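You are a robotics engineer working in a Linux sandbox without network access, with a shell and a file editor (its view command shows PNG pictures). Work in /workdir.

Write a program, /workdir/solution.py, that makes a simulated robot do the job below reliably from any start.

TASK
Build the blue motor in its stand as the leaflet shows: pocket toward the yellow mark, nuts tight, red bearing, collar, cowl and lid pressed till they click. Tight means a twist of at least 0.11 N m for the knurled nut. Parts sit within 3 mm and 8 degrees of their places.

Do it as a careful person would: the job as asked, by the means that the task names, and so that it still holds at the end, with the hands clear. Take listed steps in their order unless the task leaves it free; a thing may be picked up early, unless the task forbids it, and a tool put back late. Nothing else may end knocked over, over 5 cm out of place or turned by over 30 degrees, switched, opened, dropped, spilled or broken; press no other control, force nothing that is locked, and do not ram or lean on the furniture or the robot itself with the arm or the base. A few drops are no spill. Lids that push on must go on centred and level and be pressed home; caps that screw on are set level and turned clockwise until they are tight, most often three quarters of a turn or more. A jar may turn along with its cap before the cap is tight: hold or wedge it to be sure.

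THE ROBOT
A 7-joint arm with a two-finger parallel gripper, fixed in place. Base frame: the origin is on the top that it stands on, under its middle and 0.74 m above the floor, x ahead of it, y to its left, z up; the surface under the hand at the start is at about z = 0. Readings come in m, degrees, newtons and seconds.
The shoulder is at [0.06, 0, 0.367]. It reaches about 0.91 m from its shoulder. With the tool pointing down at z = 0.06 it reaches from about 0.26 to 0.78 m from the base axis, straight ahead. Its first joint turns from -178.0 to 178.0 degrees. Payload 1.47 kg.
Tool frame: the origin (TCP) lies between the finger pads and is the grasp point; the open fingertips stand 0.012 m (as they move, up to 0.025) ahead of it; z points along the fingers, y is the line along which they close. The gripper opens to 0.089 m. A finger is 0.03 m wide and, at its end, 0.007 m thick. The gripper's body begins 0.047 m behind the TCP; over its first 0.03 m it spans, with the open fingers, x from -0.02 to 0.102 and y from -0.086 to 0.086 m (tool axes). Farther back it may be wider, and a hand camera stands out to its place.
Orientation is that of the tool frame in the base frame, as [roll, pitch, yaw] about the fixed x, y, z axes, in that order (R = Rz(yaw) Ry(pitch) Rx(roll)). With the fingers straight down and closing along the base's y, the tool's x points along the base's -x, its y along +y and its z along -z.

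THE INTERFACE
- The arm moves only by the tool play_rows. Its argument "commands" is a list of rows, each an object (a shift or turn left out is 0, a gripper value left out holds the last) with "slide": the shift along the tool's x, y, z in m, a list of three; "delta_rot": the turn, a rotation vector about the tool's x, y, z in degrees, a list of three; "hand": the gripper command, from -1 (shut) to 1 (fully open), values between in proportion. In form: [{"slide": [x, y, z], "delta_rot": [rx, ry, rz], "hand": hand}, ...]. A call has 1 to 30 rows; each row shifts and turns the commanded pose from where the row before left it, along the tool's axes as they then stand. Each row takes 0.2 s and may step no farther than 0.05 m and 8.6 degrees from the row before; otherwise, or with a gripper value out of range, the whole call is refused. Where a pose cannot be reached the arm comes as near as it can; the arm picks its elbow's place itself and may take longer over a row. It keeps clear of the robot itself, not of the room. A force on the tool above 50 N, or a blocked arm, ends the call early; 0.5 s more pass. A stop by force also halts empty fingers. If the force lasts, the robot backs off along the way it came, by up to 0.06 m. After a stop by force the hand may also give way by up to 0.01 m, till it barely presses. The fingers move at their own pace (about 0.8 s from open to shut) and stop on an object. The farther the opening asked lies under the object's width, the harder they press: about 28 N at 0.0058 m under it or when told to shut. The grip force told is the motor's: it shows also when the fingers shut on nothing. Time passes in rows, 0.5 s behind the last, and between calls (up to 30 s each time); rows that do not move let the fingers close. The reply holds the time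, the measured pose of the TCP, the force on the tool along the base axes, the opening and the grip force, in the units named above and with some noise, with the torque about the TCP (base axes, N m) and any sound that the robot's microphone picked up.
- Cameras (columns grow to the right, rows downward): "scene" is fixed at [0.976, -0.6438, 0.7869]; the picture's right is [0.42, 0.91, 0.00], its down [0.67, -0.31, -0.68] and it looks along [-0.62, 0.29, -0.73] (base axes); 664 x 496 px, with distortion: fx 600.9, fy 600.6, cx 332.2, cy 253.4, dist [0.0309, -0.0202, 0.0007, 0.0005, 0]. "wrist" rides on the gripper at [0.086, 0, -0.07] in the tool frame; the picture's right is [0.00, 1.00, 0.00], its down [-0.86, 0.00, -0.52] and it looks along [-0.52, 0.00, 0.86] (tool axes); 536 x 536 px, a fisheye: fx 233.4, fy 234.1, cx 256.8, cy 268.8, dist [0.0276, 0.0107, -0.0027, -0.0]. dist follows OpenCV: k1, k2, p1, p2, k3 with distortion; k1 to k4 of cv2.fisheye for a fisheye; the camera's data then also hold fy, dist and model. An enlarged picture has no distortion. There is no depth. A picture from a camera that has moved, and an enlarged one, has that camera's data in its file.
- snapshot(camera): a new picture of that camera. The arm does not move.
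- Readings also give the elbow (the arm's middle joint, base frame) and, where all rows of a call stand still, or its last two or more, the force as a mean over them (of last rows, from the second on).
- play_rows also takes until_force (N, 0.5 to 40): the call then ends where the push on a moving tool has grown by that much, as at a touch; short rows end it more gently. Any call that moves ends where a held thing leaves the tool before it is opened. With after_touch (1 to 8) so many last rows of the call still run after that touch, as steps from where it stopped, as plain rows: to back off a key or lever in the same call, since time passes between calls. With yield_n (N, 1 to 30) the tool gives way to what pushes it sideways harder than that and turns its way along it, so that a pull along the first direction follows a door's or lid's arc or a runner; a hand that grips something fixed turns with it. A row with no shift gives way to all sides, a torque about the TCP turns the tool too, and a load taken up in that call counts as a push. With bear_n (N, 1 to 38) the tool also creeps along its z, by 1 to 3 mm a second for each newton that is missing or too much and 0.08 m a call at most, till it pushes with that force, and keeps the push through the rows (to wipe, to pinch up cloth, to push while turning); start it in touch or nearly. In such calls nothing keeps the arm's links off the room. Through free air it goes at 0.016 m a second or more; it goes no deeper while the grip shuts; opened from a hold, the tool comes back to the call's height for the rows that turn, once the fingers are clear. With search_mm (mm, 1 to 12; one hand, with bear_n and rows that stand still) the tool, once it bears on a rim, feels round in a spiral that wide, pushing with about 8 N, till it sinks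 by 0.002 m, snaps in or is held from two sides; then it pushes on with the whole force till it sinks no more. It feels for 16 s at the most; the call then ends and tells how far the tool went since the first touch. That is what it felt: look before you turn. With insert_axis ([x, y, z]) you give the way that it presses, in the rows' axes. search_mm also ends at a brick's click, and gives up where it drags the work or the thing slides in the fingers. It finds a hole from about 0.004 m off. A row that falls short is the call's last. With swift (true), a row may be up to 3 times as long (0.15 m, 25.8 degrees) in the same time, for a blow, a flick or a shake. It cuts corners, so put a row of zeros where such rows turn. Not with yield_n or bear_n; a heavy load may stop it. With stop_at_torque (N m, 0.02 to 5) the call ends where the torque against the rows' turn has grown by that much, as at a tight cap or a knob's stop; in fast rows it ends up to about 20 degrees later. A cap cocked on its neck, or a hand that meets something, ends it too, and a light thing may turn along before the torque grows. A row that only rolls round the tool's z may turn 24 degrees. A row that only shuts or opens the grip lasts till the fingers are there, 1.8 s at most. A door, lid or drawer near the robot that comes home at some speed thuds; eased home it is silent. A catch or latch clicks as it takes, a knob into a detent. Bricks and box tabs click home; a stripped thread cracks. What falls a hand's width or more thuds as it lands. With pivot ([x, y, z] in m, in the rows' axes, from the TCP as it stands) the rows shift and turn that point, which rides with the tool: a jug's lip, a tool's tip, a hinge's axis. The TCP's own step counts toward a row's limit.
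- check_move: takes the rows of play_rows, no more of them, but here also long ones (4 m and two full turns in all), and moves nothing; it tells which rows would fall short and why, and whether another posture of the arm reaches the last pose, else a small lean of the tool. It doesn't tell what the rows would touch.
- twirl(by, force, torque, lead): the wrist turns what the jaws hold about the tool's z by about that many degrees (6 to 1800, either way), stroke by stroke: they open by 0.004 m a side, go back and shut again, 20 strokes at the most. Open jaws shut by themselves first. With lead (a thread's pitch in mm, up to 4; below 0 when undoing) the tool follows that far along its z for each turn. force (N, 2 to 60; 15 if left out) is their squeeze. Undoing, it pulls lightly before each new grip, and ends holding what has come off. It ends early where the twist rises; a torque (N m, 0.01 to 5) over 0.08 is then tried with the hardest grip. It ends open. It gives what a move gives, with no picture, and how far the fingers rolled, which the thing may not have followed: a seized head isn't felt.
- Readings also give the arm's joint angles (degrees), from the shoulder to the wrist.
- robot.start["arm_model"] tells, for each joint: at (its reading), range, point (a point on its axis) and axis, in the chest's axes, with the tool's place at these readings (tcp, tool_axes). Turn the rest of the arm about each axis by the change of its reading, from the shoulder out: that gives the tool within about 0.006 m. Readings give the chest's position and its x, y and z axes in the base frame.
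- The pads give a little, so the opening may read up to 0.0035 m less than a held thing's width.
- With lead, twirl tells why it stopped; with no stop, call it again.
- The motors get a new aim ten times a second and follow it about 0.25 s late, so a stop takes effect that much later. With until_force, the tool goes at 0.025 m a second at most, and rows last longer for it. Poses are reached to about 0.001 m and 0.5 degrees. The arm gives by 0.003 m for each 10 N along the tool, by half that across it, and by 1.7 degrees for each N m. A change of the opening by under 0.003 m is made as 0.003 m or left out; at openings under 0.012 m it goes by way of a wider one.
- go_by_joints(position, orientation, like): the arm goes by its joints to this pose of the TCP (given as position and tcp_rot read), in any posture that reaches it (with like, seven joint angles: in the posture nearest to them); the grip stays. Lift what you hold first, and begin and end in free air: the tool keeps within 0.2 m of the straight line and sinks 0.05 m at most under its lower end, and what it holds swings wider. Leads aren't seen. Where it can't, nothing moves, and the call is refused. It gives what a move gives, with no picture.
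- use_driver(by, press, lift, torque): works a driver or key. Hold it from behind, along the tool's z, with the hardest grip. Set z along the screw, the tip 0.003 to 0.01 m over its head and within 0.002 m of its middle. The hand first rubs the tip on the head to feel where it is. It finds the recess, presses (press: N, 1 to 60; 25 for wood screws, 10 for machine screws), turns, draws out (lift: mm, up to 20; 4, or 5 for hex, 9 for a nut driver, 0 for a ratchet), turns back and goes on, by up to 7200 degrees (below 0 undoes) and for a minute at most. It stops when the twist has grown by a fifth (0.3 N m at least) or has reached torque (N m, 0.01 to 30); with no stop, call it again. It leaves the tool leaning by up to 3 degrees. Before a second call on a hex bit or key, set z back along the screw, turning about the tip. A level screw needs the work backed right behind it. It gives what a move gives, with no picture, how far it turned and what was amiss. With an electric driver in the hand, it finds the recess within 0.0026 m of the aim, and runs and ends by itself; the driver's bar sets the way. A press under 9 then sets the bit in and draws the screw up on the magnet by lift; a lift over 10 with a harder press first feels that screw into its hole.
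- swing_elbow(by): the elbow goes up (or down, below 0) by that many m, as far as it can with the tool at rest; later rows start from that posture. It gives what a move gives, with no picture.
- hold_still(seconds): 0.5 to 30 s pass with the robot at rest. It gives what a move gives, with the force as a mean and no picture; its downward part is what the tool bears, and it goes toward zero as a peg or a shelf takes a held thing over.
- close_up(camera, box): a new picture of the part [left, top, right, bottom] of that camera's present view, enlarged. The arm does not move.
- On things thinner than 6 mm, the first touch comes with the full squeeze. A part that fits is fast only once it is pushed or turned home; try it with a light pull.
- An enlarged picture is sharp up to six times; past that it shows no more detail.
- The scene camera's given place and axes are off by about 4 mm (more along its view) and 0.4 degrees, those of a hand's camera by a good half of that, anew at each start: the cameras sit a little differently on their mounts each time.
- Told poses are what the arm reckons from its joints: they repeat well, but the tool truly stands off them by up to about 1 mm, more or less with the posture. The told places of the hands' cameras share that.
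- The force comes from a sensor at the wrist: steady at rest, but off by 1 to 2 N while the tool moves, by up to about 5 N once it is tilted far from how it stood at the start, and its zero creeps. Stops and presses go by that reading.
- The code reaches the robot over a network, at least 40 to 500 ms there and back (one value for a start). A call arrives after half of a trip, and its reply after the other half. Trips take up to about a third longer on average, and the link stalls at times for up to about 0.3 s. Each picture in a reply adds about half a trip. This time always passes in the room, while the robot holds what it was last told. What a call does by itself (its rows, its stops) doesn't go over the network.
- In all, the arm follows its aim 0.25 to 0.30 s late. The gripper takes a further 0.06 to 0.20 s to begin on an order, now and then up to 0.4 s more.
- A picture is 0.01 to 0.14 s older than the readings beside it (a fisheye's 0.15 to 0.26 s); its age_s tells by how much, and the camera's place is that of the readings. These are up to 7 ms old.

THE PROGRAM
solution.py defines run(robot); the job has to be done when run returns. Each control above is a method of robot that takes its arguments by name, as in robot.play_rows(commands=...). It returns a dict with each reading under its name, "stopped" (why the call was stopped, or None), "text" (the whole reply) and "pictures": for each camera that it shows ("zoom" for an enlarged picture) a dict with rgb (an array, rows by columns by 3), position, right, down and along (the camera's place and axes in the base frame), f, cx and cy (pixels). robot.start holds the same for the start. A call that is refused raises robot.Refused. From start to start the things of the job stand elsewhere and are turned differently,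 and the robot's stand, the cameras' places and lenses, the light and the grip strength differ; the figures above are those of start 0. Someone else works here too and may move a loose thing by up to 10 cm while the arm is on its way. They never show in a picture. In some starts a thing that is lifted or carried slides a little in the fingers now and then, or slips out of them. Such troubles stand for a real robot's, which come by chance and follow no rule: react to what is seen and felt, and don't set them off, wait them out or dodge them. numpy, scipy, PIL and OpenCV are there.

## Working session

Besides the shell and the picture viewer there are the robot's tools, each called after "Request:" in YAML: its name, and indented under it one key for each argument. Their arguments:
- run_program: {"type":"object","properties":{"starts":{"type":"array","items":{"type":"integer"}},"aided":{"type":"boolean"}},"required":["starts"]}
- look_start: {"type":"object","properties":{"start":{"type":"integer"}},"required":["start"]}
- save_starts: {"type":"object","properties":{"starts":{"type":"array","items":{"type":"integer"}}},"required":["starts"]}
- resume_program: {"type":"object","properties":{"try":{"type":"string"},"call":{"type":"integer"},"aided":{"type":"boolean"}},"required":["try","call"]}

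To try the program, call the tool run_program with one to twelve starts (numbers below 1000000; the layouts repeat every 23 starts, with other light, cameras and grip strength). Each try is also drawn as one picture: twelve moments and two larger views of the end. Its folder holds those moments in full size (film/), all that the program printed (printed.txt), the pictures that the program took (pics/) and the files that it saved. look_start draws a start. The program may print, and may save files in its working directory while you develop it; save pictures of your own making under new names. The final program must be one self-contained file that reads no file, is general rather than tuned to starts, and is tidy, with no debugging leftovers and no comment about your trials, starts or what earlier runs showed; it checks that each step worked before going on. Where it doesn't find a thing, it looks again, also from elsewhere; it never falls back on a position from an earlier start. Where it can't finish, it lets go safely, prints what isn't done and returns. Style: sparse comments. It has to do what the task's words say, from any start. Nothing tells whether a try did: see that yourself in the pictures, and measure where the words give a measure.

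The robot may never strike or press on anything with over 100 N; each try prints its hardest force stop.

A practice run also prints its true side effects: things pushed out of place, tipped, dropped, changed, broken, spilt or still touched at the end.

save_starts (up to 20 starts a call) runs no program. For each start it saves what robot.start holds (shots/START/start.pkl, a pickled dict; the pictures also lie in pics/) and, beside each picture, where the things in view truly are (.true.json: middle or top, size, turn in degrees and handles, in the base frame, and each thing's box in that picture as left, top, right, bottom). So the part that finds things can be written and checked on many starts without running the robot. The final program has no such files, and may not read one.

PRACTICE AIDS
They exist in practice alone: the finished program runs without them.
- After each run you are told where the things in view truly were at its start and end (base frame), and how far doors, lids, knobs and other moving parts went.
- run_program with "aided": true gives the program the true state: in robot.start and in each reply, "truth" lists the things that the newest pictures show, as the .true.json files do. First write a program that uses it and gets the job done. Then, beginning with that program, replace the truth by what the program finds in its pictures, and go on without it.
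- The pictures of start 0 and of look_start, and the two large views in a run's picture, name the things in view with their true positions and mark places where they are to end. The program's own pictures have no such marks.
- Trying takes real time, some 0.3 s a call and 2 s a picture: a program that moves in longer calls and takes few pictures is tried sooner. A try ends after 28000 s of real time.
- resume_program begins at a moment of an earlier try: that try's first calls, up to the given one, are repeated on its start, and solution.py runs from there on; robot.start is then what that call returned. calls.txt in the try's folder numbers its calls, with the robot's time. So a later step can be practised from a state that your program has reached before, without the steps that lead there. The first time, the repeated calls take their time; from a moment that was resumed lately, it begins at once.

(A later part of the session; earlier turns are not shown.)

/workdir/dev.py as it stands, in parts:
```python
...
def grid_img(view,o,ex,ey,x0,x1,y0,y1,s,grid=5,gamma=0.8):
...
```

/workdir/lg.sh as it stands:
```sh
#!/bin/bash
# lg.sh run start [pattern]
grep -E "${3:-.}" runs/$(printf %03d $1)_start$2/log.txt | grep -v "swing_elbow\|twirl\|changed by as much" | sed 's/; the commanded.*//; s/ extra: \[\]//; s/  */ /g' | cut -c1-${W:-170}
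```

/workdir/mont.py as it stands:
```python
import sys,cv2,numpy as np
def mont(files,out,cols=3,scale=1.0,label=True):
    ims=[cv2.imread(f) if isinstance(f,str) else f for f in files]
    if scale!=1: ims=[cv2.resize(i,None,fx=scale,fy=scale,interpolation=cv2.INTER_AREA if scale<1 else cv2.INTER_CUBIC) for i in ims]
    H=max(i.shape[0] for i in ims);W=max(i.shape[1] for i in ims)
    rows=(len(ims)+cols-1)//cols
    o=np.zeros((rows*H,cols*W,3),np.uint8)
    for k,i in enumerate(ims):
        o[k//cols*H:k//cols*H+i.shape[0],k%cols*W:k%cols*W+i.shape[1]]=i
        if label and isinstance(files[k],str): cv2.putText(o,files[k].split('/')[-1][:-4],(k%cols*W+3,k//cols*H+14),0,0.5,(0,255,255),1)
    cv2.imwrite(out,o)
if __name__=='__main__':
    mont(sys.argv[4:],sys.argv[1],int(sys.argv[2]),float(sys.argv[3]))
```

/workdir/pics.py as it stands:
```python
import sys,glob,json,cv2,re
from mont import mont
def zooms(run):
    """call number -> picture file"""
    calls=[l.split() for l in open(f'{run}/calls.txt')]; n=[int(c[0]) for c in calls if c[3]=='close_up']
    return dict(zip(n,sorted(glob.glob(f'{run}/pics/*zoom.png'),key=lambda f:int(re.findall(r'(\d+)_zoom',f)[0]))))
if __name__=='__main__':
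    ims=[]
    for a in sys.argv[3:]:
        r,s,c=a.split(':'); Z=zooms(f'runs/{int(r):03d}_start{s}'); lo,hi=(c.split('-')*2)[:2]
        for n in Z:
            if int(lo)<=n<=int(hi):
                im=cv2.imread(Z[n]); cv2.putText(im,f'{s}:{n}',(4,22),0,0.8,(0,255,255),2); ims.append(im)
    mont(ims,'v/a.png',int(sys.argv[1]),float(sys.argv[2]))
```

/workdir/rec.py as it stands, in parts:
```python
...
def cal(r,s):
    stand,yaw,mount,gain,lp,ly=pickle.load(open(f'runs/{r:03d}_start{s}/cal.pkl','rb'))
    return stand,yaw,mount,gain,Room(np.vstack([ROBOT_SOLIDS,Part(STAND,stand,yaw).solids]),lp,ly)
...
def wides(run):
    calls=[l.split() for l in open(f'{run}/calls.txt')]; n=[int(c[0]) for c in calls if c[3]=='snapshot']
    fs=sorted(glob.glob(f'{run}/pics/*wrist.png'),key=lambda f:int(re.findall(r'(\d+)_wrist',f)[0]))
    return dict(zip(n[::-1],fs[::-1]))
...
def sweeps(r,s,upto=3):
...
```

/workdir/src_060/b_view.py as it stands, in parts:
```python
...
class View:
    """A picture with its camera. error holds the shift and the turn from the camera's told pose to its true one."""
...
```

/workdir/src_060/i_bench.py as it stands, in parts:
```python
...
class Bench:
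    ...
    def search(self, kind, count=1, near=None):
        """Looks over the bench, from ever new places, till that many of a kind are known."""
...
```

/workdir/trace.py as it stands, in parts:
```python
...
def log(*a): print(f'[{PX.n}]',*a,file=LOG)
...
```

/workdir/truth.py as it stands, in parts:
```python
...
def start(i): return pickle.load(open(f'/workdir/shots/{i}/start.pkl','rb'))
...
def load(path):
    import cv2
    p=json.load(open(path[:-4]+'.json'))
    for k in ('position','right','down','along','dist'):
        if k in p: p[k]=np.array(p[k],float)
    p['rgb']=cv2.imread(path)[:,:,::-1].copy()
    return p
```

Request:
run_program:
  starts: [1000,1001,1002,1003,1004,1005,1006,1007,1008,1009,1010,1011]

```text
start 1000: the program ran to its end; ended at 1981 s after 916 calls; force stops 0; side effects: none; picture: runs/060_start1000/film.png
truly, at the start (base frame, m): drive end shield middle [0.232, -0.117, 0.04], turned 49.0 degrees; blue motor stator middle [0.464, 0.093, 0.025], turned 126.0 degrees; cage rotor middle [0.587, -0.096, 0.064], turned -2.0 degrees; bearing spacer middle [0.349, 0.122, 0.004], turned 53.0 degrees; green sealed bearing middle [0.685, -0.108, 0.004], turned 19.0 degrees; fan end shield middle [0.762, -0.026, 0.009], turned 87.0 degrees; cooling fan middle [0.757, -0.136, 0.006], turned -31.0 degrees; little yellow capacitor middle [0.506, -0.053, 0.022], turned -62.0 degrees; red sealed bearing middle [0.467, -0.126, 0.004], turned -143.0 degrees; knurled nut middle [0.431, -0.044, 0.007], turned 37.0 degrees; knurled nut middle [0.639, -0.004, 0.007], turned -69.0 degrees; knurled nut middle [0.317, -0.038, 0.007], turned -175.0 degrees; knurled nut middle [0.64, 0.159, 0.007], turned 130.0 degrees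; fan collar middle [0.383, -0.126, 0.004], turned -169.0 degrees; blue fan cowl middle [0.895, -0.098, 0.018], turned 104.0 degrees; pocket lid middle [0.275, 0.097, 0.009], turned -14.0 degrees
truly, at the end (base frame, m): drive end shield middle [0.551, 0.025, 0.08], turned 90.0 degrees; blue motor stator middle [0.551, 0.008, 0.074], turned -1.0 degrees; fan end shield middle [0.551, 0.025, 0.105], turned 91.0 degrees; cooling fan middle [0.55, 0.025, 0.121], turned -23.0 degrees; knurled nut middle [0.524, -0.002, 0.114], turned 23.0 degrees; knurled nut middle [0.577, 0.051, 0.114], turned -112.0 degrees; knurled nut middle [0.577, -0.002, 0.114], turned 167.0 degrees; knurled nut middle [0.524, 0.051, 0.114], turned 83.0 degrees; blue fan cowl middle [0.551, 0.025, 0.125], turned 110.0 degrees; pocket lid middle [0.55, -0.024, 0.092], turned -128.0 degrees; rotor rest middle [0.71, 0.085, 0.024], turned 0.0 degrees; leaflet middle [0.659, 0.33, 0.133], turned -5.0 degrees
built 16 calls 916 real 1373 cpu 45

start 1001: the program ran to its end; ended at 2025 s after 809 calls; force stops 0; side effects: none; picture: runs/060_start1001/film.png
truly, at the start (base frame, m): drive end shield middle [0.335, 0.336, 0.04], turned 43.0 degrees; blue motor stator middle [0.227, 0.241, 0.025], turned -38.0 degrees; cage rotor middle [0.437, 0.685, 0.064], turned 29.0 degrees; bearing spacer middle [0.471, 0.49, 0.004], turned 1.0 degrees; green sealed bearing middle [0.236, 0.6, 0.004], turned -132.0 degrees; fan end shield middle [0.415, 0.376, 0.009], turned -52.0 degrees; cooling fan middle [0.602, 0.532, 0.006], turned -44.0 degrees; little yellow capacitor middle [0.031, 0.434, 0.022], turned 10.0 degrees; red sealed bearing middle [0.392, 0.537,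 0.004], turned 11.0 degrees; knurled nut middle [0.178, 0.505, 0.007], turned -173.0 degrees; knurled nut middle [0.57, 0.485, 0.007], turned 62.0 degrees; knurled nut middle [0.19, 0.319, 0.007], turned 35.0 degrees; knurled nut middle [0.242, 0.39, 0.007], turned 160.0 degrees; fan collar middle [0.461, 0.339, 0.004], turned 142.0 degrees; blue fan cowl middle [0.532, 0.58, 0.018], turned 146.0 degrees; pocket lid middle [0.176, 0.373, 0.009], turned 101.0 degrees
truly, at the end (base frame, m): drive end shield middle [0.3, 0.477, 0.08], turned 45.0 degrees; blue motor stator middle [0.312, 0.466, 0.074], turned 45.0 degrees; fan end shield middle [0.3, 0.478, 0.105], turned 45.0 degrees; cooling fan middle [0.3, 0.477, 0.121], turned -43.0 degrees; knurled nut middle [0.3, 0.44, 0.114], turned 131.0 degrees; knurled nut middle [0.338, 0.477, 0.114], turned 35.0 degrees; knurled nut middle [0.263, 0.477, 0.114], turned -22.0 degrees; knurled nut middle [0.3, 0.515, 0.114], turned 151.0 degrees; blue fan cowl middle [0.3, 0.478, 0.125], turned 141.0 degrees; pocket lid middle [0.335, 0.443, 0.092], turned -16.0 degrees; rotor rest middle [0.371, 0.633, 0.024], turned 45.0 degrees; leaflet middle [-0.011, 0.611, 0.133], turned 48.0 degrees
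built 16 calls 809 real 1377 cpu 35

start 1002: the program ran to its end; ended at 2005 s after 980 calls; force stops 0; side effects: none; picture: runs/060_start1002/film.png
truly, at the start (base frame, m): drive end shield middle [0.158, -0.322, 0.04], turned -92.0 degrees; blue motor stator middle [0.171, -0.185, 0.025], turned 12.0 degrees; cage rotor middle [0.717, -0.206, 0.064], turned -93.0 degrees; bearing spacer middle [0.281, -0.142, 0.004], turned -53.0 degrees; green sealed bearing middle [0.531, -0.305, 0.004], turned 123.0 degrees; fan end shield middle [0.452, -0.027, 0.009], turned 0.0 degrees; cooling fan middle [0.341, -0.189, 0.006], turned 143.0 degrees; little yellow capacitor middle [0.3, -0.294, 0.022], turned -87.0 degrees; red sealed bearing middle [0.219, -0.038, 0.004], turned -41.0 degrees; knurled nut middle [0.358, -0.123, 0.007], turned 128.0 degrees; knurled nut middle [0.329, -0.068, 0.007], turned 167.0 degrees; knurled nut middle [0.526, -0.216, 0.007], turned 145.0 degrees; knurled nut middle [0.739, -0.357, 0.007], turned -109.0 degrees; fan collar middle [0.49, -0.254, 0.004], turned 120.0 degrees; blue fan cowl middle [0.747, -0.29, 0.018], turned -164.0 degrees; pocket lid middle [0.314, -0.024, 0.009], turned 6.0 degrees
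truly, at the end (base frame, m): drive end shield middle [0.451, -0.175, 0.08], turned -90.0 degrees; blue motor stator middle [0.451, -0.191, 0.074], turned 0.0 degrees; fan end shield middle [0.451, -0.174, 0.105], turned 0.0 degrees; cooling fan middle [0.451, -0.175, 0.121], turned -168.0 degrees; knurled nut middle [0.477, -0.148, 0.114], turned 177.0 degrees; knurled nut middle [0.424, -0.148, 0.114], turned -156.0 degrees; knurled nut middle [0.424, -0.201, 0.114], turned 148.0 degrees; knurled nut middle [0.477, -0.201, 0.114], turned -109.0 degrees; blue fan cowl middle [0.451, -0.174, 0.125], turned -129.0 degrees; pocket lid middle [0.451, -0.224, 0.092], turned -79.0 degrees; rotor rest middle [0.61, -0.115, 0.024], turned 0.0 degrees; leaflet middle [0.53, 0.136, 0.133], turned 0.0 degrees
built 16 calls 980 real 1424 cpu 62

start 1003: the program ran to its end; ended at 1960 s after 919 calls; force stops 0; side effects: none; picture: runs/060_start1003/film.png
truly, at the start (base frame, m): drive end shield middle [0.328, -0.132, 0.04], turned -48.0 degrees; blue motor stator middle [0.11, -0.18, 0.025], turned 146.0 degrees; cage rotor middle [0.658, 0.011, 0.064], turned -19.0 degrees; bearing spacer middle [0.419, -0.244, 0.004], turned -42.0 degrees; green sealed bearing middle [0.227, -0.157, 0.004], turned 144.0 degrees; fan end shield middle [0.684, -0.296, 0.009], turned -176.0 degrees; cooling fan middle [0.678, -0.168, 0.006], turned 10.0 degrees; little yellow capacitor middle [0.192, -0.015, 0.022], turned 172.0 degrees; red sealed bearing middle [0.524, -0.03, 0.004], turned -108.0 degrees; knurled nut middle [0.288, -0.006, 0.007], turned 64.0 degrees; knurled nut middle [0.208, -0.243, 0.007], turned -171.0 degrees; knurled nut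 middle [0.379, -0.226, 0.007], turned -152.0 degrees; knurled nut middle [0.445, -0.285, 0.007], turned -94.0 degrees; fan collar middle [0.429, -0.321, 0.004], turned -103.0 degrees; blue fan cowl middle [0.825, -0.265, 0.018], turned 110.0 degrees; pocket lid middle [0.544, -0.23, 0.009], turned -128.0 degrees
truly, at the end (base frame, m): drive end shield middle [0.451, -0.124, 0.08], turned -90.0 degrees; blue motor stator middle [0.451, -0.141, 0.074], turned 0.0 degrees; fan end shield middle [0.451, -0.124, 0.105], turned 179.0 degrees; cooling fan middle [0.451, -0.124, 0.121], turned 21.0 degrees; knurled nut middle [0.424, -0.098, 0.114], turned 36.0 degrees; knurled nut middle [0.477, -0.151, 0.114], turned -144.0 degrees; knurled nut middle [0.477, -0.098, 0.114], turned -174.0 degrees; knurled nut middle [0.424, -0.151, 0.114], turned -78.0 degrees; blue fan cowl middle [0.451, -0.124, 0.125], turned 138.0 degrees; pocket lid middle [0.451, -0.173, 0.092], turned 168.0 degrees; rotor rest middle [0.61, -0.065, 0.024], turned 0.0 degrees; leaflet middle [0.413, 0.178, 0.133], turned -5.0 degrees
built 16 calls 919 real 1417 cpu 36

start 1004: the program ran to its end; ended at 989 s after 647 calls; force stops 0; side effects: none; picture: runs/060_start1004/film.png
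truly, at the start (base frame, m): drive end shield middle [0.172, -0.39, 0.04], turned -82.0 degrees; blue motor stator middle [0.273, -0.306, 0.025], turned -93.0 degrees; cage rotor middle [0.49, -0.154, 0.064], turned -152.0 degrees; bearing spacer middle [0.52, -0.302, 0.004], turned 56.0 degrees; green sealed bearing middle [0.442, -0.342, 0.004], turned -39.0 degrees; fan end shield middle [0.726, -0.219, 0.009], turned -171.0 degrees; cooling fan middle [0.359, -0.205, 0.006], turned 179.0 degrees; little yellow capacitor middle [0.299, -0.143, 0.022], turned 123.0 degrees; red sealed bearing middle [0.545, -0.352, 0.004], turned -46.0 degrees; knurled nut middle [0.08, -0.328, 0.007], turned 51.0 degrees; knurled nut middle [0.492, -0.427, 0.007], turned -87.0 degrees; knurled nut middle [0.617, -0.269, 0.007], turned -141.0 degrees; knurled nut middle [0.199, -0.215, 0.007], turned 40.0 degrees; fan collar middle [0.714, -0.322, 0.004], turned -100.0 degrees; blue fan cowl middle [0.803, -0.318, 0.018], turned 137.0 degrees; pocket lid middle [0.532, -0.053, 0.009], turned -145.0 degrees
truly, at the end (base frame, m): drive end shield middle [0.45, -0.225, 0.08], turned -90.0 degrees; blue motor stator middle [0.449, -0.242, 0.074], turned -1.0 degrees; cage rotor middle [0.45, -0.225, 0.074], turned -133.0 degrees; green sealed bearing middle [0.45, -0.225, 0.101], turned 9.0 degrees; fan end shield middle [0.45, -0.225, 0.107], turned 179.0 degrees; cooling fan middle [0.269, -0.209, 0.006], turned 168.0 degrees; little yellow capacitor middle [0.299, -0.143, 0.022], turned 123.0 degrees; knurled nut middle [0.08, -0.328, 0.007], turned 51.0 degrees; knurled nut middle [0.389, -0.391, 0.008], turned -83.0 degrees; knurled nut middle [0.476, -0.199, 0.114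], turned -171.0 degrees; knurled nut middle [0.199, -0.215, 0.007], turned 40.0 degrees; fan collar middle [0.714, -0.322, 0.004], turned -100.0 degrees; blue fan cowl middle [0.803, -0.318, 0.018], turned 137.0 degrees; pocket lid middle [0.532, -0.053, 0.009], turned -145.0 degrees; rotor rest middle [0.61, -0.165, 0.024], turned 0.0 degrees; leaflet middle [0.476, 0.106, 0.133], turned -6.0 degrees
Stopped: the knurled nut could not be picked up. Not done: knurled nut, fan, collar, cowl, capacitor, lid
built 8 calls 647 real 669 cpu 56

start 1005: the program ran to its end; ended at 1187 s after 771 calls; force stops 0; side effects: none; picture: runs/060_start1005/film.png
truly, at the start (base frame, m): drive end shield middle [0.272, -0.028, 0.04], turned -84.0 degrees; blue motor stator middle [0.118, -0.222, 0.025], turned -173.0 degrees; cage rotor middle [0.592, 0.019, 0.064], turned -143.0 degrees; bearing spacer middle [0.376, -0.14, 0.004], turned -94.0 degrees; green sealed bearing middle [0.509, 0.035, 0.004], turned 16.0 degrees; fan end shield middle [0.584, -0.224, 0.009], turned -65.0 degrees; cooling fan middle [0.385, -0.014, 0.006], turned 167.0 degrees; little yellow capacitor middle [0.527, -0.063, 0.022], turned 73.0 degrees; red sealed bearing middle [0.322, -0.177, 0.004], turned 131.0 degrees; knurled nut middle [0.299, -0.228, 0.007], turned -62.0 degrees; knurled nut middle [0.324, -0.284, 0.007], turned -35.0 degrees; knurled nut middle [0.479, -0.252, 0.007], turned -70.0 degrees; knurled nut middle [0.658, -0.179, 0.007], turned 84.0 degrees; fan collar middle [0.375, -0.196, 0.004], turned 49.0 degrees; blue fan cowl middle [0.7, -0.253, 0.018], turned -134.0 degrees; pocket lid middle [0.202, -0.189, 0.009], turned 86.0 degrees
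truly, at the end (base frame, m): drive end shield middle [0.449, -0.125, 0.08], turned -90.0 degrees; blue motor stator middle [0.45, -0.141, 0.074], turned 1.0 degrees; cage rotor middle [0.45, -0.124, 0.074], turned -145.0 degrees; bearing spacer middle [0.375, -0.11, 0.004], turned -69.0 degrees; green sealed bearing middle [0.509, 0.035, 0.004], turned 16.0 degrees; fan end shield middle [0.584, -0.224, 0.009], turned -65.0 degrees; cooling fan middle [0.422, 0.025, 0.006], turned 173.0 degrees; little yellow capacitor middle [0.57, 0.024, 0.022], turned 84.0 degrees; knurled nut middle [0.3, -0.214, 0.007], turned -58.0 degrees; knurled nut middle [0.324, -0.284, 0.007], turned -35.0 degrees; knurled nut middle [0.479, -0.252, 0.007], turned -70.0 degrees; knurled nut middle [0.658, -0.179, 0.007], turned 84.0 degrees; fan collar middle [0.36, -0.229, 0.004], turned 43.0 degrees; blue fan cowl middle [0.7, -0.253, 0.018], turned -134.0 degrees; pocket lid middle [0.202, -0.189, 0.009], turned 86.0 degrees; rotor rest middle [0.61, -0.065, 0.024], turned 0.0 degrees
Stopped: the spacer could not be picked up. Not done: spacer, green bearing, fan end shield, knurled nut, fan, collar, cowl, capacitor, lid
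built 4 calls 771 real 939 cpu 330

start 1006: the program ran to its end; ended at 488 s after 335 calls; force stops 0; side effects: none; picture: runs/060_start1006/film.png
truly, at the start (base frame, m): drive end shield middle [0.29, 0.065, 0.04], turned -32.0 degrees; blue motor stator middle [0.29, 0.204, 0.025], turned 124.0 degrees; cage rotor middle [0.45, 0.343, 0.064], turned -3.0 degrees; bearing spacer middle [0.196, 0.428, 0.004], turned -107.0 degrees; green sealed bearing middle [0.291, 0.468, 0.004], turned 88.0 degrees; fan end shield middle [0.505, 0.58, 0.009], turned 7.0 degrees; cooling fan middle [0.686, 0.522, 0.006], turned -75.0 degrees; little yellow capacitor middle [0.117, 0.245, 0.022], turned 126.0 degrees; red sealed bearing middle [0.197, 0.253, 0.004], turned -92.0 degrees; knurled nut middle [0.27, 0.418, 0.007], turned 73.0 degrees; knurled nut middle [0.456, 0.258, 0.007], turned 27.0 degrees; knurled nut middle [0.487, 0.411, 0.007], turned -6.0 degrees; knurled nut middle [0.472, 0.498, 0.007], turned -171.0 degrees; fan collar middle [0.337, 0.152, 0.004], turned -54.0 degrees; blue fan cowl middle [0.605, 0.482, 0.018], turned -23.0 degrees; pocket lid middle [0.116, 0.4, 0.009], turned 78.0 degrees
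truly, at the end (base frame, m): drive end shield middle [0.301, 0.336, 0.08], turned 45.0 degrees; blue motor stator middle [0.29, 0.204, 0.025], turned 124.0 degrees; cage rotor middle [0.45, 0.343, 0.064], turned -3.0 degrees; bearing spacer middle [0.196, 0.428, 0.004], turned -107.0 degrees; green sealed bearing middle [0.291, 0.468, 0.004], turned 88.0 degrees; fan end shield middle [0.505, 0.58, 0.009], turned 7.0 degrees; cooling fan middle [0.686, 0.522, 0.006], turned -75.0 degrees; little yellow capacitor middle [0.11, 0.271, 0.022], turned 129.0 degrees; red sealed bearing middle [0.114, 0.205, 0.004], turned -81.0 degrees; knurled nut middle [0.236, 0.463, 0.007], turned 78.0 degrees; knurled nut middle [0.456, 0.258, 0.007], turned 27.0 degrees; knurled nut middle [0.487, 0.411, 0.007], turned -6.0 degrees; knurled nut middle [0.472, 0.498, 0.007], turned -171.0 degrees; fan collar middle [0.337, 0.152, 0.004], turned -54.0 degrees; blue fan cowl middle [0.605, 0.482, 0.018], turned -23.0 degrees; pocket lid middle [0.116, 0.4, 0.009], turned 78.0 degrees
Stopped: the red bearing was not found. Not done: red bearing, stator, rotor, spacer, green bearing, fan end shield, knurled nut, fan, collar, cowl, capacitor, lid
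built 1 calls 335 real 388 cpu 69

start 1007: the program ran to its end; ended at 2191 s after 1059 calls; force stops 0; side effects: none; picture: runs/060_start1007/film.png
truly, at the start (base frame, m): drive end shield middle [0.108, 0.374, 0.04], turned 129.0 degrees; blue motor stator middle [0.23, 0.276, 0.025], turned -126.0 degrees; cage rotor middle [0.273, 0.48, 0.064], turned 137.0 degrees; bearing spacer middle [0.223, 0.514, 0.004], turned -27.0 degrees; green sealed bearing middle [0.044, 0.422, 0.004], turned 61.0 degrees; fan end shield middle [0.341, 0.726, 0.009], turned -9.0 degrees; cooling fan middle [0.567, 0.469, 0.006], turned -163.0 degrees; little yellow capacitor middle [0.222, 0.186, 0.022], turned 38.0 degrees; red sealed bearing middle [0.034, 0.246, 0.004], turned 15.0 degrees; knurled nut middle [0.123, 0.453, 0.007], turned -51.0 degrees; knurled nut middle [0.258, 0.658, 0.007], turned -53.0 degrees; knurled nut middle [0.339, 0.501, 0.007], turned -160.0 degrees; knurled nut middle [0.382, 0.439, 0.007], turned 157.0 degrees; fan collar middle [0.429, 0.603, 0.004], turned 15.0 degrees; blue fan cowl middle [0.461, 0.484, 0.018], turned 145.0 degrees; pocket lid middle [0.334, 0.362, 0.009], turned 82.0 degrees
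truly, at the end (base frame, m): drive end shield middle [0.231, 0.407, 0.08], turned 135.0 degrees; blue motor stator middle [0.242, 0.395, 0.074], turned 45.0 degrees; fan end shield middle [0.23, 0.407, 0.105], turned -45.0 degrees; cooling fan middle [0.23, 0.407, 0.121], turned -163.0 degrees; knurled nut middle [0.231, 0.444, 0.114], turned 154.0 degrees; knurled nut middle [0.268, 0.407, 0.114], turned -112.0 degrees; knurled nut middle [0.231, 0.369, 0.114], turned 111.0 degrees; knurled nut middle [0.193, 0.406, 0.114], turned 115.0 degrees; fan collar middle [0.23, 0.407, 0.131], turned 2.0 degrees; blue fan cowl middle [0.23, 0.407, 0.125], turned 140.0 degrees; pocket lid middle [0.265, 0.372, 0.092], turned -145.0 degrees; rotor rest middle [0.301, 0.562, 0.024], turned 45.0 degrees
built 16 calls 1059 real 1512 cpu 71

start 1008: the program ran to its end; ended at 1916 s after 918 calls; force stops 0; side effects: none; picture: runs/060_start1008/film.png
truly, at the start (base frame, m): drive end shield middle [0.484, 0.125, 0.04], turned 118.0 degrees; blue motor stator middle [0.369, 0.22, 0.025], turned -130.0 degrees; cage rotor middle [0.643, 0.571, 0.064], turned 169.0 degrees; bearing spacer middle [0.409, 0.349, 0.004], turned -150.0 degrees; green sealed bearing middle [0.62, 0.404, 0.004], turned -30.0 degrees; fan end shield middle [0.609, 0.239, 0.009], turned -117.0 degrees; cooling fan middle [0.464, 0.518, 0.006], turned -23.0 degrees; little yellow capacitor middle [0.395, 0.452, 0.022], turned 100.0 degrees; red sealed bearing middle [0.377, 0.401, 0.004], turned -106.0 degrees; knurled nut middle [0.44, 0.253, 0.007], turned 146.0 degrees; knurled nut middle [0.731, 0.277, 0.007], turned -77.0 degrees; knurled nut middle [0.385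, 0.298, 0.007], turned 36.0 degrees; knurled nut middle [0.685, 0.26, 0.007], turned 69.0 degrees; fan collar middle [0.672, 0.392, 0.004], turned 60.0 degrees; blue fan cowl middle [0.712, 0.522, 0.018], turned -19.0 degrees; pocket lid middle [0.368, 0.083, 0.009], turned -45.0 degrees
truly, at the end (base frame, m): drive end shield middle [0.513, 0.337, 0.08], turned 135.0 degrees; blue motor stator middle [0.524, 0.325, 0.074], turned 44.0 degrees; fan end shield middle [0.513, 0.337, 0.105], turned -45.0 degrees; cooling fan middle [0.513, 0.337, 0.121], turned -31.0 degrees; knurled nut middle [0.513, 0.374, 0.114], turned 152.0 degrees; knurled nut middle [0.55, 0.337, 0.114], turned -88.0 degrees; knurled nut middle [0.513, 0.299, 0.114], turned 26.0 degrees; knurled nut middle [0.475, 0.337, 0.114], turned 67.0 degrees; blue fan cowl middle [0.513, 0.337, 0.125], turned -13.0 degrees; pocket lid middle [0.547, 0.302, 0.093], turned -105.0 degrees; rotor rest middle [0.583, 0.491, 0.024], turned 45.0 degrees; leaflet middle [0.222, 0.484, 0.133], turned 46.0 degrees
built 16 calls 918 real 1339 cpu 39

start 1009: the program ran to its end; ended at 1911 s after 941 calls; force stops 0; side effects: none; picture: runs/060_start1009/film.png
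truly, at the start (base frame, m): drive end shield middle [0.503, -0.128, 0.04], turned 0.0 degrees; blue motor stator middle [0.203, -0.038, 0.025], turned -1.0 degrees; cage rotor middle [0.832, -0.088, 0.064], turned 157.0 degrees; bearing spacer middle [0.574, -0.161, 0.004], turned 64.0 degrees; green sealed bearing middle [0.852, -0.196, 0.004], turned -65.0 degrees; fan end shield middle [0.727, -0.152, 0.009], turned -14.0 degrees; cooling fan middle [0.837, 0.026, 0.006], turned 2.0 degrees; little yellow capacitor middle [0.354, 0.166, 0.022], turned -44.0 degrees; red sealed bearing middle [0.459, 0.174, 0.004], turned 139.0 degrees; knurled nut middle [0.389, 0.023, 0.007], turned 113.0 degrees; knurled nut middle [0.587, -0.219, 0.007], turned -50.0 degrees; knurled nut middle [0.311, 0.022, 0.007], turned -156.0 degrees; knurled nut middle [0.76, -0.031, 0.007], turned -134.0 degrees; fan collar middle [0.395, -0.204, 0.004], turned -15.0 degrees; blue fan cowl middle [0.674, -0.064, 0.018], turned 174.0 degrees; pocket lid middle [0.407, -0.134, 0.009], turned -21.0 degrees
truly, at the end (base frame, m): drive end shield middle [0.5, -0.025, 0.08], turned 0.0 degrees; blue motor stator middle [0.501, -0.041, 0.074], turned 1.0 degrees; fan end shield middle [0.501, -0.024, 0.105], turned -1.0 degrees; cooling fan middle [0.5, -0.024, 0.121], turned 1.0 degrees; knurled nut middle [0.527, 0.002, 0.114], turned 56.0 degrees; knurled nut middle [0.474, 0.002, 0.114], turned -60.0 degrees; knurled nut middle [0.474, -0.051, 0.114], turned 178.0 degrees; knurled nut middle [0.527, -0.051, 0.114], turned -158.0 degrees; blue fan cowl middle [0.501, -0.024, 0.125], turned -179.0 degrees; pocket lid middle [0.501, -0.073, 0.092], turned -96.0 degrees; rotor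 rest middle [0.66, 0.035, 0.024], turned 0.0 degrees; leaflet middle [0.446, 0.316, 0.133], turned -1.0 degrees
built 16 calls 941 real 1338 cpu 43

start 1010: the program ran to its end; ended at 1852 s after 845 calls; force stops 0; side effects: none; picture: runs/060_start1010/film.png
truly, at the start (base frame, m): drive end shield middle [0.178, -0.358, 0.04], turned 34.0 degrees; blue motor stator middle [0.29, -0.278, 0.025], turned -35.0 degrees; cage rotor middle [0.46, -0.305, 0.064], turned -29.0 degrees; bearing spacer middle [0.422, -0.395, 0.004], turned -177.0 degrees; green sealed bearing middle [0.258, -0.519, 0.004], turned -6.0 degrees; fan end shield middle [0.398, -0.534, 0.009], turned 65.0 degrees; cooling fan middle [0.586, -0.519, 0.006], turned 23.0 degrees; little yellow capacitor middle [0.256, -0.175, 0.022], turned 50.0 degrees; red sealed bearing middle [0.169, -0.228, 0.004], turned -88.0 degrees; knurled nut middle [0.337, -0.495, 0.007], turned -29.0 degrees; knurled nut middle [0.221, -0.248, 0.007], turned -169.0 degrees; knurled nut middle [0.226, -0.433, 0.007], turned 80.0 degrees; knurled nut middle [0.048, -0.327, 0.007], turned 79.0 degrees; fan collar middle [0.511, -0.363, 0.004], turned 111.0 degrees; blue fan cowl middle [0.541, -0.604, 0.018], turned -40.0 degrees; pocket lid middle [0.358, -0.185, 0.009], turned 104.0 degrees
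truly, at the end (base frame, m): drive end shield middle [0.337, -0.371, 0.08], turned 45.0 degrees; blue motor stator middle [0.326, -0.383, 0.074], turned -44.0 degrees; fan end shield middle [0.338, -0.371, 0.105], turned 45.0 degrees; cooling fan middle [0.337, -0.371, 0.121], turned 22.0 degrees; knurled nut middle [0.374, -0.371, 0.114], turned -58.0 degrees; knurled nut middle [0.337, -0.334, 0.114], turned 171.0 degrees; knurled nut middle [0.299, -0.371, 0.114], turned 120.0 degrees; knurled nut middle [0.337, -0.409, 0.114], turned 98.0 degrees; blue fan cowl middle [0.338, -0.371, 0.125], turned -32.0 degrees; pocket lid middle [0.303, -0.406, 0.092], turned 1.0 degrees; rotor rest middle [0.492, -0.442, 0.024], turned -45.0 degrees; leaflet middle [0.601, -0.169, 0.133], turned -50.0 degrees
built 16 calls 845 real 1293 cpu 37

start 1011: the program ran to its end; ended at 2285 s after 977 calls; force stops 0; side effects: none; picture: runs/060_start1011/film.png
truly, at the start (base frame, m): drive end shield middle [0.338, 0.093, 0.04], turned 102.0 degrees; blue motor stator middle [0.161, 0.292, 0.025], turned -119.0 degrees; cage rotor middle [0.593, 0.484, 0.064], turned -50.0 degrees; bearing spacer middle [0.381, 0.449, 0.004], turned -28.0 degrees; green sealed bearing middle [0.31, 0.426, 0.004], turned 146.0 degrees; fan end shield middle [0.522, 0.35, 0.009], turned 42.0 degrees; cooling fan middle [0.56, 0.562, 0.006], turned 137.0 degrees; little yellow capacitor middle [0.259, 0.322, 0.022], turned -133.0 degrees; red sealed bearing middle [0.191, 0.105, 0.004], turned -72.0 degrees; knurled nut middle [0.59, 0.38, 0.007], turned -32.0 degrees; knurled nut middle [0.3, 0.234, 0.007], turned -19.0 degrees; knurled nut middle [0.53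, 0.462, 0.007], turned -130.0 degrees; knurled nut middle [0.419, 0.394, 0.007], turned 3.0 degrees; fan collar middle [0.482, 0.574, 0.004], turned 139.0 degrees; blue fan cowl middle [0.708, 0.458, 0.018], turned -161.0 degrees; pocket lid middle [0.202, 0.194, 0.009], turned -89.0 degrees
truly, at the end (base frame, m): drive end shield middle [0.372, 0.336, 0.08], turned 135.0 degrees; blue motor stator middle [0.383, 0.324, 0.074], turned 44.0 degrees; fan end shield middle [0.372, 0.336, 0.105], turned 44.0 degrees; cooling fan middle [0.372, 0.336, 0.121], turned 138.0 degrees; knurled nut middle [0.409, 0.336, 0.114], turned -46.0 degrees; knurled nut middle [0.372, 0.373, 0.114], turned -35.0 degrees; knurled nut middle [0.334, 0.336, 0.114], turned -170.0 degrees; knurled nut middle [0.372, 0.298, 0.114], turned -9.0 degrees; blue fan cowl middle [0.372, 0.336, 0.125], turned -151.0 degrees; pocket lid middle [0.406, 0.301, 0.093], turned -158.0 degrees; rotor rest middle [0.442, 0.491, 0.024], turned 45.0 degrees; leaflet middle [0.186, 0.583, 0.133], turned 46.0 degrees
built 16 calls 977 real 1563 cpu 59
```

```bash
cd /workdir && W=150 ./lg.sh 60 1004 "TROUBLE|after|measure|lift|\*|set_down|shield" | awk '/lift fan end/{f=1} f' | head -42
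```

```text
[361] lift fan end shield [240.9 98.2 0. ] cost 0.3 tilt 0 roll 21 w 63.9 [-0. 0. 24.] 
[374] * play_rows {'bear_n': 8, 'yield_n': 3} mean force: [0.03, 0.23, -1.06] | stopped in row 6: the held thing left the tool
[382] locate fan end shield [-0.2 -0.8 96. ] yaw 0.0 q 0.92 
[386] DONE fan end shield t 516 shaft [-0.6 -0.4 0. ]
[391] measure knurled nut [167. -43.9 0. ] 0.99 
[403] lift knurled nut [167. -43.8 0. ] cost 0.0 tilt 0 roll 0 w 16.0 [ 0.8 -0. 31.4] 
[455] measure knurled nut [ 41.6 -201.1 0. ] 1.00 
[464] lift knurled nut [ 41.6 -201.1 0. ] cost 0.0 tilt 0 roll 0 w 16.0 [-0.5 0. 30.6] 
[467] * play_rows {} stopped in row 8: the held thing left the tool
[467] TROUBLE Slipped('a part slipped out of the fingers') knurled nut [ 14.9 -171. 25.2]
[477] after 
[482] measure knurled nut LYING 136 [ 34.5 -190.4 0. ] 0.86 
[491] lift knurled nut [ 34.5 -190.4 0. ] cost 0.0 tilt 0 roll 0 w 15.6 [-0.4 0. 26.5] 
[496] set_down [ 15.5 -164.9 0. ]
[501] measure knurled nut LYING 136 [ 15.6 -165.4 0. ] 1.00 
[509] lift knurled nut [ 15.6 -165.4 0. ] cost 3.0 tilt -30 roll -0 w 15.6 [13. -0. 28.2] 
[521] set_down [ -30.3 -165.6 0. ]
[529] measure MISS knurled nut [ -30.3 -165.6 0. ] 0.00 
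[534] measure knurled nut LYING 179 [ -13.9 -165.6 0. ] 0.88 
[544] lift knurled nut [ -13.9 -165.6 0. ] cost 3.7 tilt -30 roll 45 w 15.6 [12.9 0. 27.2] 
[556] set_down [ -45.1 -164.6 0. ]
[566] measure MISS knurled nut [ -45.1 -164.6 0. ] 0.00 
[571] measure MISS knurled nut LYING 272 [ -54.5 -165.9 0. ] 0.47 
[576] measure MISS knurled nut LYING 300 [ 15.7 -59.4 6. ] 0.00 
[581] measure MISS knurled nut LYING 342 [ 19. -55.8 6. ] 0.41 
[586] measure knurled nut LYING 261 [ -54. -166.2 0. ] 0.47 
[594] lift FAIL knurled nut [ -54. -166.2 0. ] cost 0.8 tilt 0 roll -49 w 28.7 None 2
[600] measure MISS knurled nut LYING 240 [-17.5 -59.4 6. ] 0.00 
[605] measure MISS knurled nut LYING 198 [-19.7 -55.6 6. ] 0.44 
[610] measure MISS knurled nut LYING 198 [-19.7 -55.6 6. ] 0.49 
[615] measure MISS knurled nut LYING 342 [ 19. -55.8 6. ] 0.44 
[620] measure knurled nut LYING -0 [-18.4 -50.8 6. ] 0.47 
[625] measure knurled nut LYING 277 [ -55.1 -166.1 0. ] 0.55 
[636] lift FAIL knurled nut [ -55.1 -166.1 0. ] cost 0.6 tilt 0 roll -33 w 28.4 None 2
[641] measure MISS knurled nut LYING 328 [-15.8 -57.7 6. ] 0.00 
[646] measure MISS knurled nut LYING 335 [-21.3 -55.2 6. ] 0.45 
 return step(*args)
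```

```bash
cd /workdir && W=150 ./lg.sh 60 1005 "TROUBLE|measure|lift|\*|set_down|DONE" | awk '/DONE rotor/{f=1} f' | head -24; echo; W=230 ./lg.sh 60 1006 "survey|TROUBLE|measure|lift|\*|set_down|DONE|sweep" | head -20
```

```text
[304] DONE rotor t 425 shaft [-0.5 0.4 0. ]
[310] measure spacer [-119.7 -0.2 0. ] 1.00 
[322] lift spacer [-119.7 -0.1 0. ] cost 0.2 tilt 0 roll -10 w 14.8 [-0.1 0. 26.4] 
[328] * play_rows {} heard: thud | stopped in row 4: the held thing left the tool
[328] TROUBLE Slipped('a part slipped out of the fingers') spacer [-61.7 0.3 153.4]
[343] measure spacer [-74.8 14.4 0. ] 0.90 extra: [('space', 0.62, [22.0, -55.0]), ('space', 0.61, [41.0, 38.0])]
[350] measure fan [-65.4 111.2 0. ] 0.85 extra: [('space', 0.62, [22.0, -55.0]), ('space', 0.61, [41.0, 38.0])]
[362] lift fan [-65.4 111. 0. ] cost 0.8 tilt 0 roll 50 w 43.7 [-0.8 0. 25.3] 
[367] set_down [-44.4 149.8 0. ]
[373] measure spacer [-75.1 14.3 0. ] 0.90 extra: [('space', 0.62, [22.0, -55.0]), ('space', 0.61, [41.0, 38.0])]
[378] measure knurled nut [-151.2 -103.7 0. ] 1.00 extra: [('space', 0.62, [22.0, -55.0]), ('space', 0.61, [41.0, 38.0])]
[390] lift knurled nut [-151.3 -103.7 0. ] cost 0.0 tilt 0 roll 0 w 16.0 [ 0.5 -0. 26.5] 
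[395] set_down [-150.1 -89.7 0. ]
[401] measure spacer [-75.1 14.4 0. ] 0.90 extra: [('space', 0.62, [22.0, -55.0]), ('space', 0.61, [41.0, 38.0])]
[406] measure capacitor [77. 62.5 0. ] 1.00 extra: [('space', 0.62, [22.0, -55.0]), ('space', 0.61, [41.0, 38.0]), ('space', 0.42, [126.0, 96.0]), ('s
[415] lift capacitor [77. 62.3 0. ] cost 0.0 tilt 0 roll 0 w 21.5 [ 0.4 0. 58. ] 
[420] set_down [119.6 149.5 0. ]
[425] measure spacer [-74.8 14.3 0. ] 0.91 extra: [('space', 0.62, [22.0, -55.0]), ('space', 0.61, [41.0, 38.0]), ('space', 0.42, [126.0, 96.0]), ('sp
[430] measure collar [ -89.7 -105.5 0. ] 1.00 extra: [('space', 0.62, [22.0, -55.0]), ('space', 0.61, [41.0, 38.0]), ('space', 0.42, [126.0, 96.0]), (
[442] lift collar [ -89.7 -105.6 0. ] cost 0.0 tilt 0 roll 0 w 14.8 [-0.1 -0. 26.2] 
[447] set_down [ -89.7 -105.1 0. ]
[452] measure spacer [-75.1 14.4 0. ] 0.91 extra: [('space', 0.62, [22.0, -55.0]), ('space', 0.61, [41.0, 38.0]), ('space', 0.42, [126.0, 96.0]), ('sp
[457] measure fan [-44.4 149.9 0. ] 1.00 extra: [('space', 0.62, [22.0, -55.0]), ('space', 0.61, [41.0, 38.0]), ('space', 0.42, [126.0, 96.0]), ('spac
[466] lift fan [-44.4 149.9 0. ] cost 0.0 tilt 0 roll 0 w 44.5 [-0.3 -0. 24.6] 

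[43] sweep [-260. 0. 0.]
[52] sweep [20. -0. 0.]
[61] sweep [300. 0. 0.]
[61] survey [299.6 335.4 0. ] 45.2 mount [-3.1 2.6 3.4 4.3 4.9 3.2] [-1.2 -0.8 0. 0.8 1.5 0. ] gain [1.13, 1.08, 1.07] colla:0.99 capac:0.97 red b:1.00 drive:0.77 stato:0.76 lid:0.77 rotor:1.00 knurl:0.99 knurl:0.96 green:0.88 spa
[66] measure knurled nut [36.8 79.5 0. ] 0.99 
[77] lift knurled nut [36.9 79.5 0. ] cost 4.2 tilt 0 roll 69 w 15.9 [-12.3 -0. 26.3] 
[82] set_down [ 44.8 135.2 0. ]
[89] measure capacitor [-193.7 66.3 0. ] 0.99 
[103] lift capacitor [-193.2 66.2 0. ] cost 6.2 tilt -8 roll 10 w 22.0 [ 9.3 0. 58.2] 
[111] set_down [-179.7 89.8 0. ]
[120] measure drive end shield [-199.2 -183.1 0. ] 0.95 
[131] lift drive end shield [-199.2 -183.3 0. ] cost 2.3 tilt 0 roll -2 w 79.6 [ 0.6 -0. 73.8] 
[152] DONE drive end shield t 250 shaft 
[158] measure red bearing [-132.2 15.1 0. ] 1.00 
[166] lift FAIL red bearing [-132.2 15.1 0. ] cost 0.2 tilt 0 roll 10 w 38.8 None 2
[174] measure MISS red bearing [-132.2 15.1 0. ] 0.00 
[182] sweep [-132.2 15.1 0. ]
[189] sweep [-260. 100. 0.]
[196] sweep [ 20. 100. 0.]
[204] sweep [-260. -120. 0.]
```

```bash
cd /workdir && python3 pics.py 4 0.7 60:1004:527 60:1004:532 60:1004:569 60:1004:584 60:1004:618 60:1005:341 60:1006:172-173
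```

```text
(no output)
```

View /workdir/v/a.png

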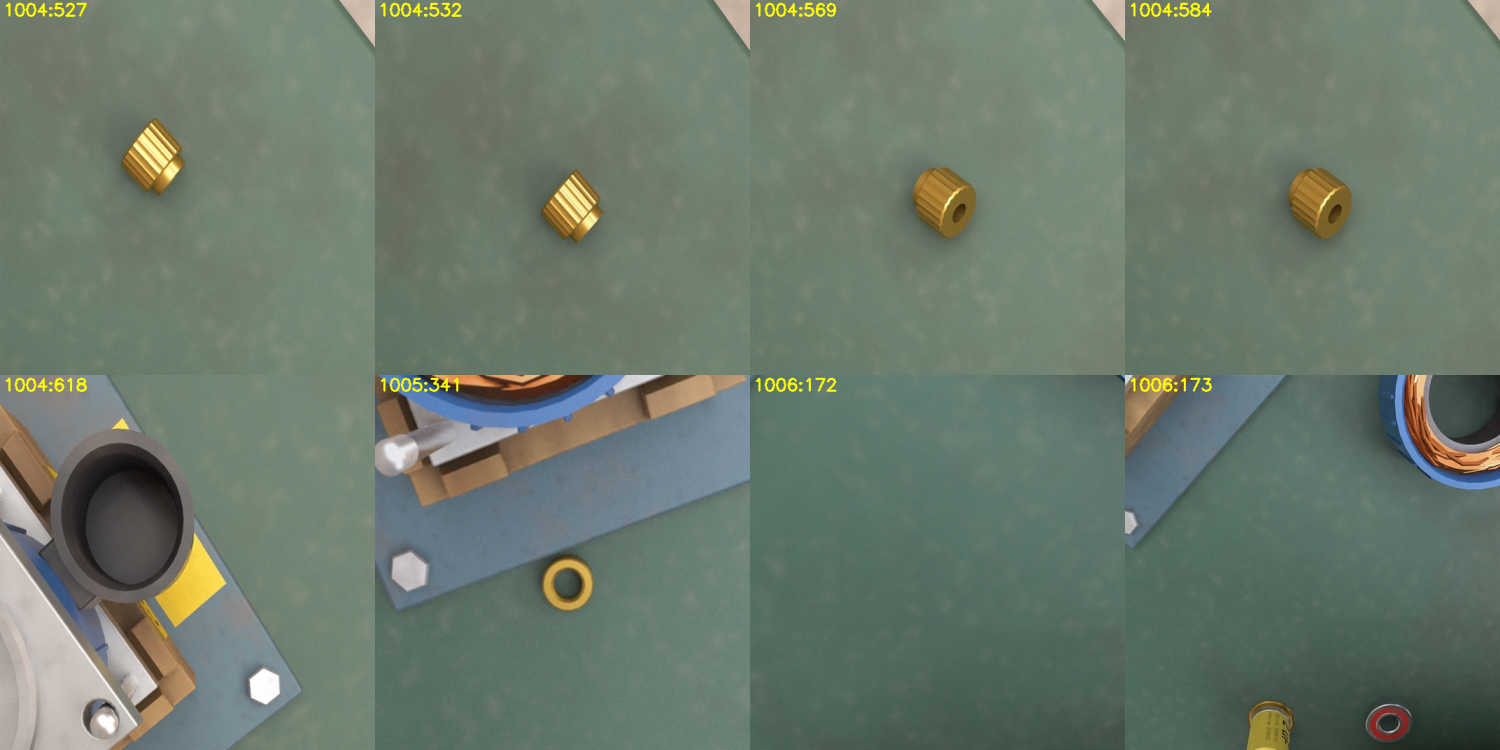

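```bash
cd /workdir && python3 - <<'P'
import pickle,glob
s=pickle.load(open(sorted(glob.glob('shots/*/start.pkl'))[0],'rb')); print([j['range'] for j in s['arm_model']['joints']] if 'joints' in s['arm_model'] else s['arm_model'])
P
cat > t63.py <<'P'
from rec import *
ims=[]
for r,s in ((60,1006),(60,1010),(60,1003),(60,1007)):
    v,g=next(sweeps(r,s,1)); run=f'runs/{r:03d}_start{s}'; W=wides(run); c=int(re.search(r'\[(\d+)\] sweep',open(run+'/log.txt').read())[1])
    v=View(load(W[c]),cal(r,s)[3])
    im=grid_img(v,np.zeros(3),[1,0,0],[0,-1,0],-100,350,-350,350,1.0,50)
    cv2.rectangle(im,(0,350-220),(237,350+126),(0,255,255),1); ims.append(im)
mont(ims,'v/a.png',4,0.9)
P
python3 t63.py
```

```text
{'at': [-60.95, -14.34, 28.86, 125.44, 7.45, 67.38, 144.27], 'range': [[-175.0, 175.0], [-116.0, 118.0], [-175.0, 175.0], [-3.0, 181.0], [-175.0, 175.0], [-95.0, 178.0], [-175.0, 175.0]], 'point': [[0.06, 0.0, 0.0], [0.06, 0.0, 0.0], [0.0248, 0.0634, 0.2839], [0.0685, 0.0368, 0.2953], [0.355, -0.1569, 0.2344], [0.355, -0.1569, 0.2344], [0.4167, -0.2012, 0.1373]], 'axis': [[0.0, 0.0, 1.0], [0.8742, 0.4856, 0.0], [-0.1203, 0.2165, 0.9688], [0.5385, 0.8341, -0.1196], [0.7492, -0.5389, -0.385], [0.584, 0.8118, 0.0001], [-0.0003, 0.0003, -1.0]], 'slides': [False, False, False, False, False, False, False], 'tcp': [0.4167, -0.2012, -0.0125], 'tool_axes': [[-1.0, -0.0001, 0.0003], [-0.0001, 1.0, 0.0003], [-0.0003, 0.0003, -1.0]]}
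```

View /workdir/v/a.png

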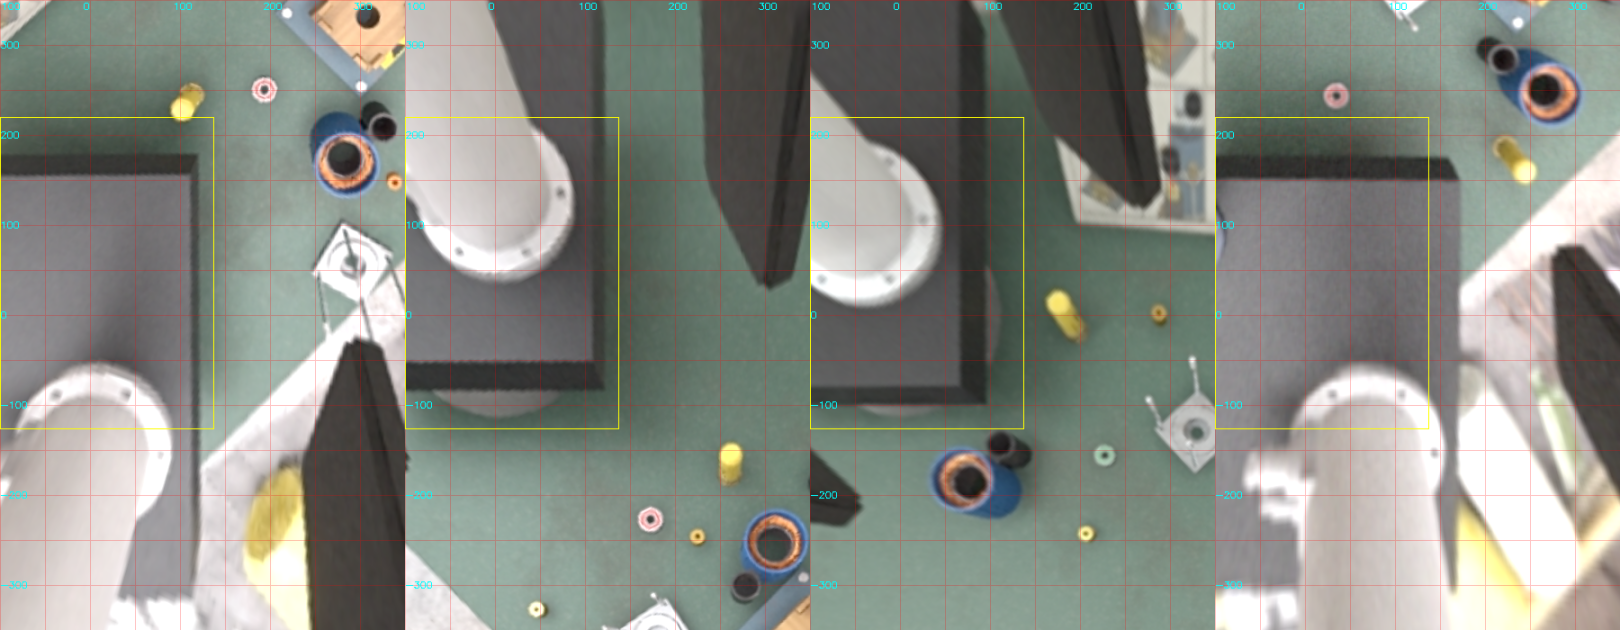

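```bash
cd /workdir && cat > t63.py <<'P'
from rec import *
ims=[]
for r,s,k in ((60,1006,0),(60,1007,0),(60,1001,0),(60,1006,4),(60,1011,0),(60,1009,0)):
    run=f'runs/{r:03d}_start{s}'; W=wides(run); c=int(re.findall(r'\[(\d+)\] sweep',open(run+'/log.txt').read())[k])
    v=View(load(W[c]),cal(r,s)[3]); print(v.origin)
    im=grid_img(v,np.array([0,0,0.0]),[1,0,0],[0,-1,0],0,220,-260,-60,0.7,20)
    for z,col in ((0.03,(0,255,255)),(0.1,(255,0,255))):
        P=np.array([[0,0.2,z],[0.135,0.2,z],[0.135,0,z]]); Q=v.origin+(P-v.origin)*v.origin[2]/(v.origin[2]-z)
        cv2.polylines(im,[np.int32(np.c_[Q[:,0]*1000/0.7,(260-Q[:,1]*1000)/0.7])],False,col,1)
    ims.append(im)
mont(ims,'v/a.png',6,0.9)
P
python3 t63.py
```

```text
[0.204 0.389 0.4  ]
[0.036 0.415 0.401]
[0.139 0.408 0.4  ]
[0.031 0.414 0.4  ]
[0.327 0.318 0.401]
[ 0.471 -0.056  0.401]
```

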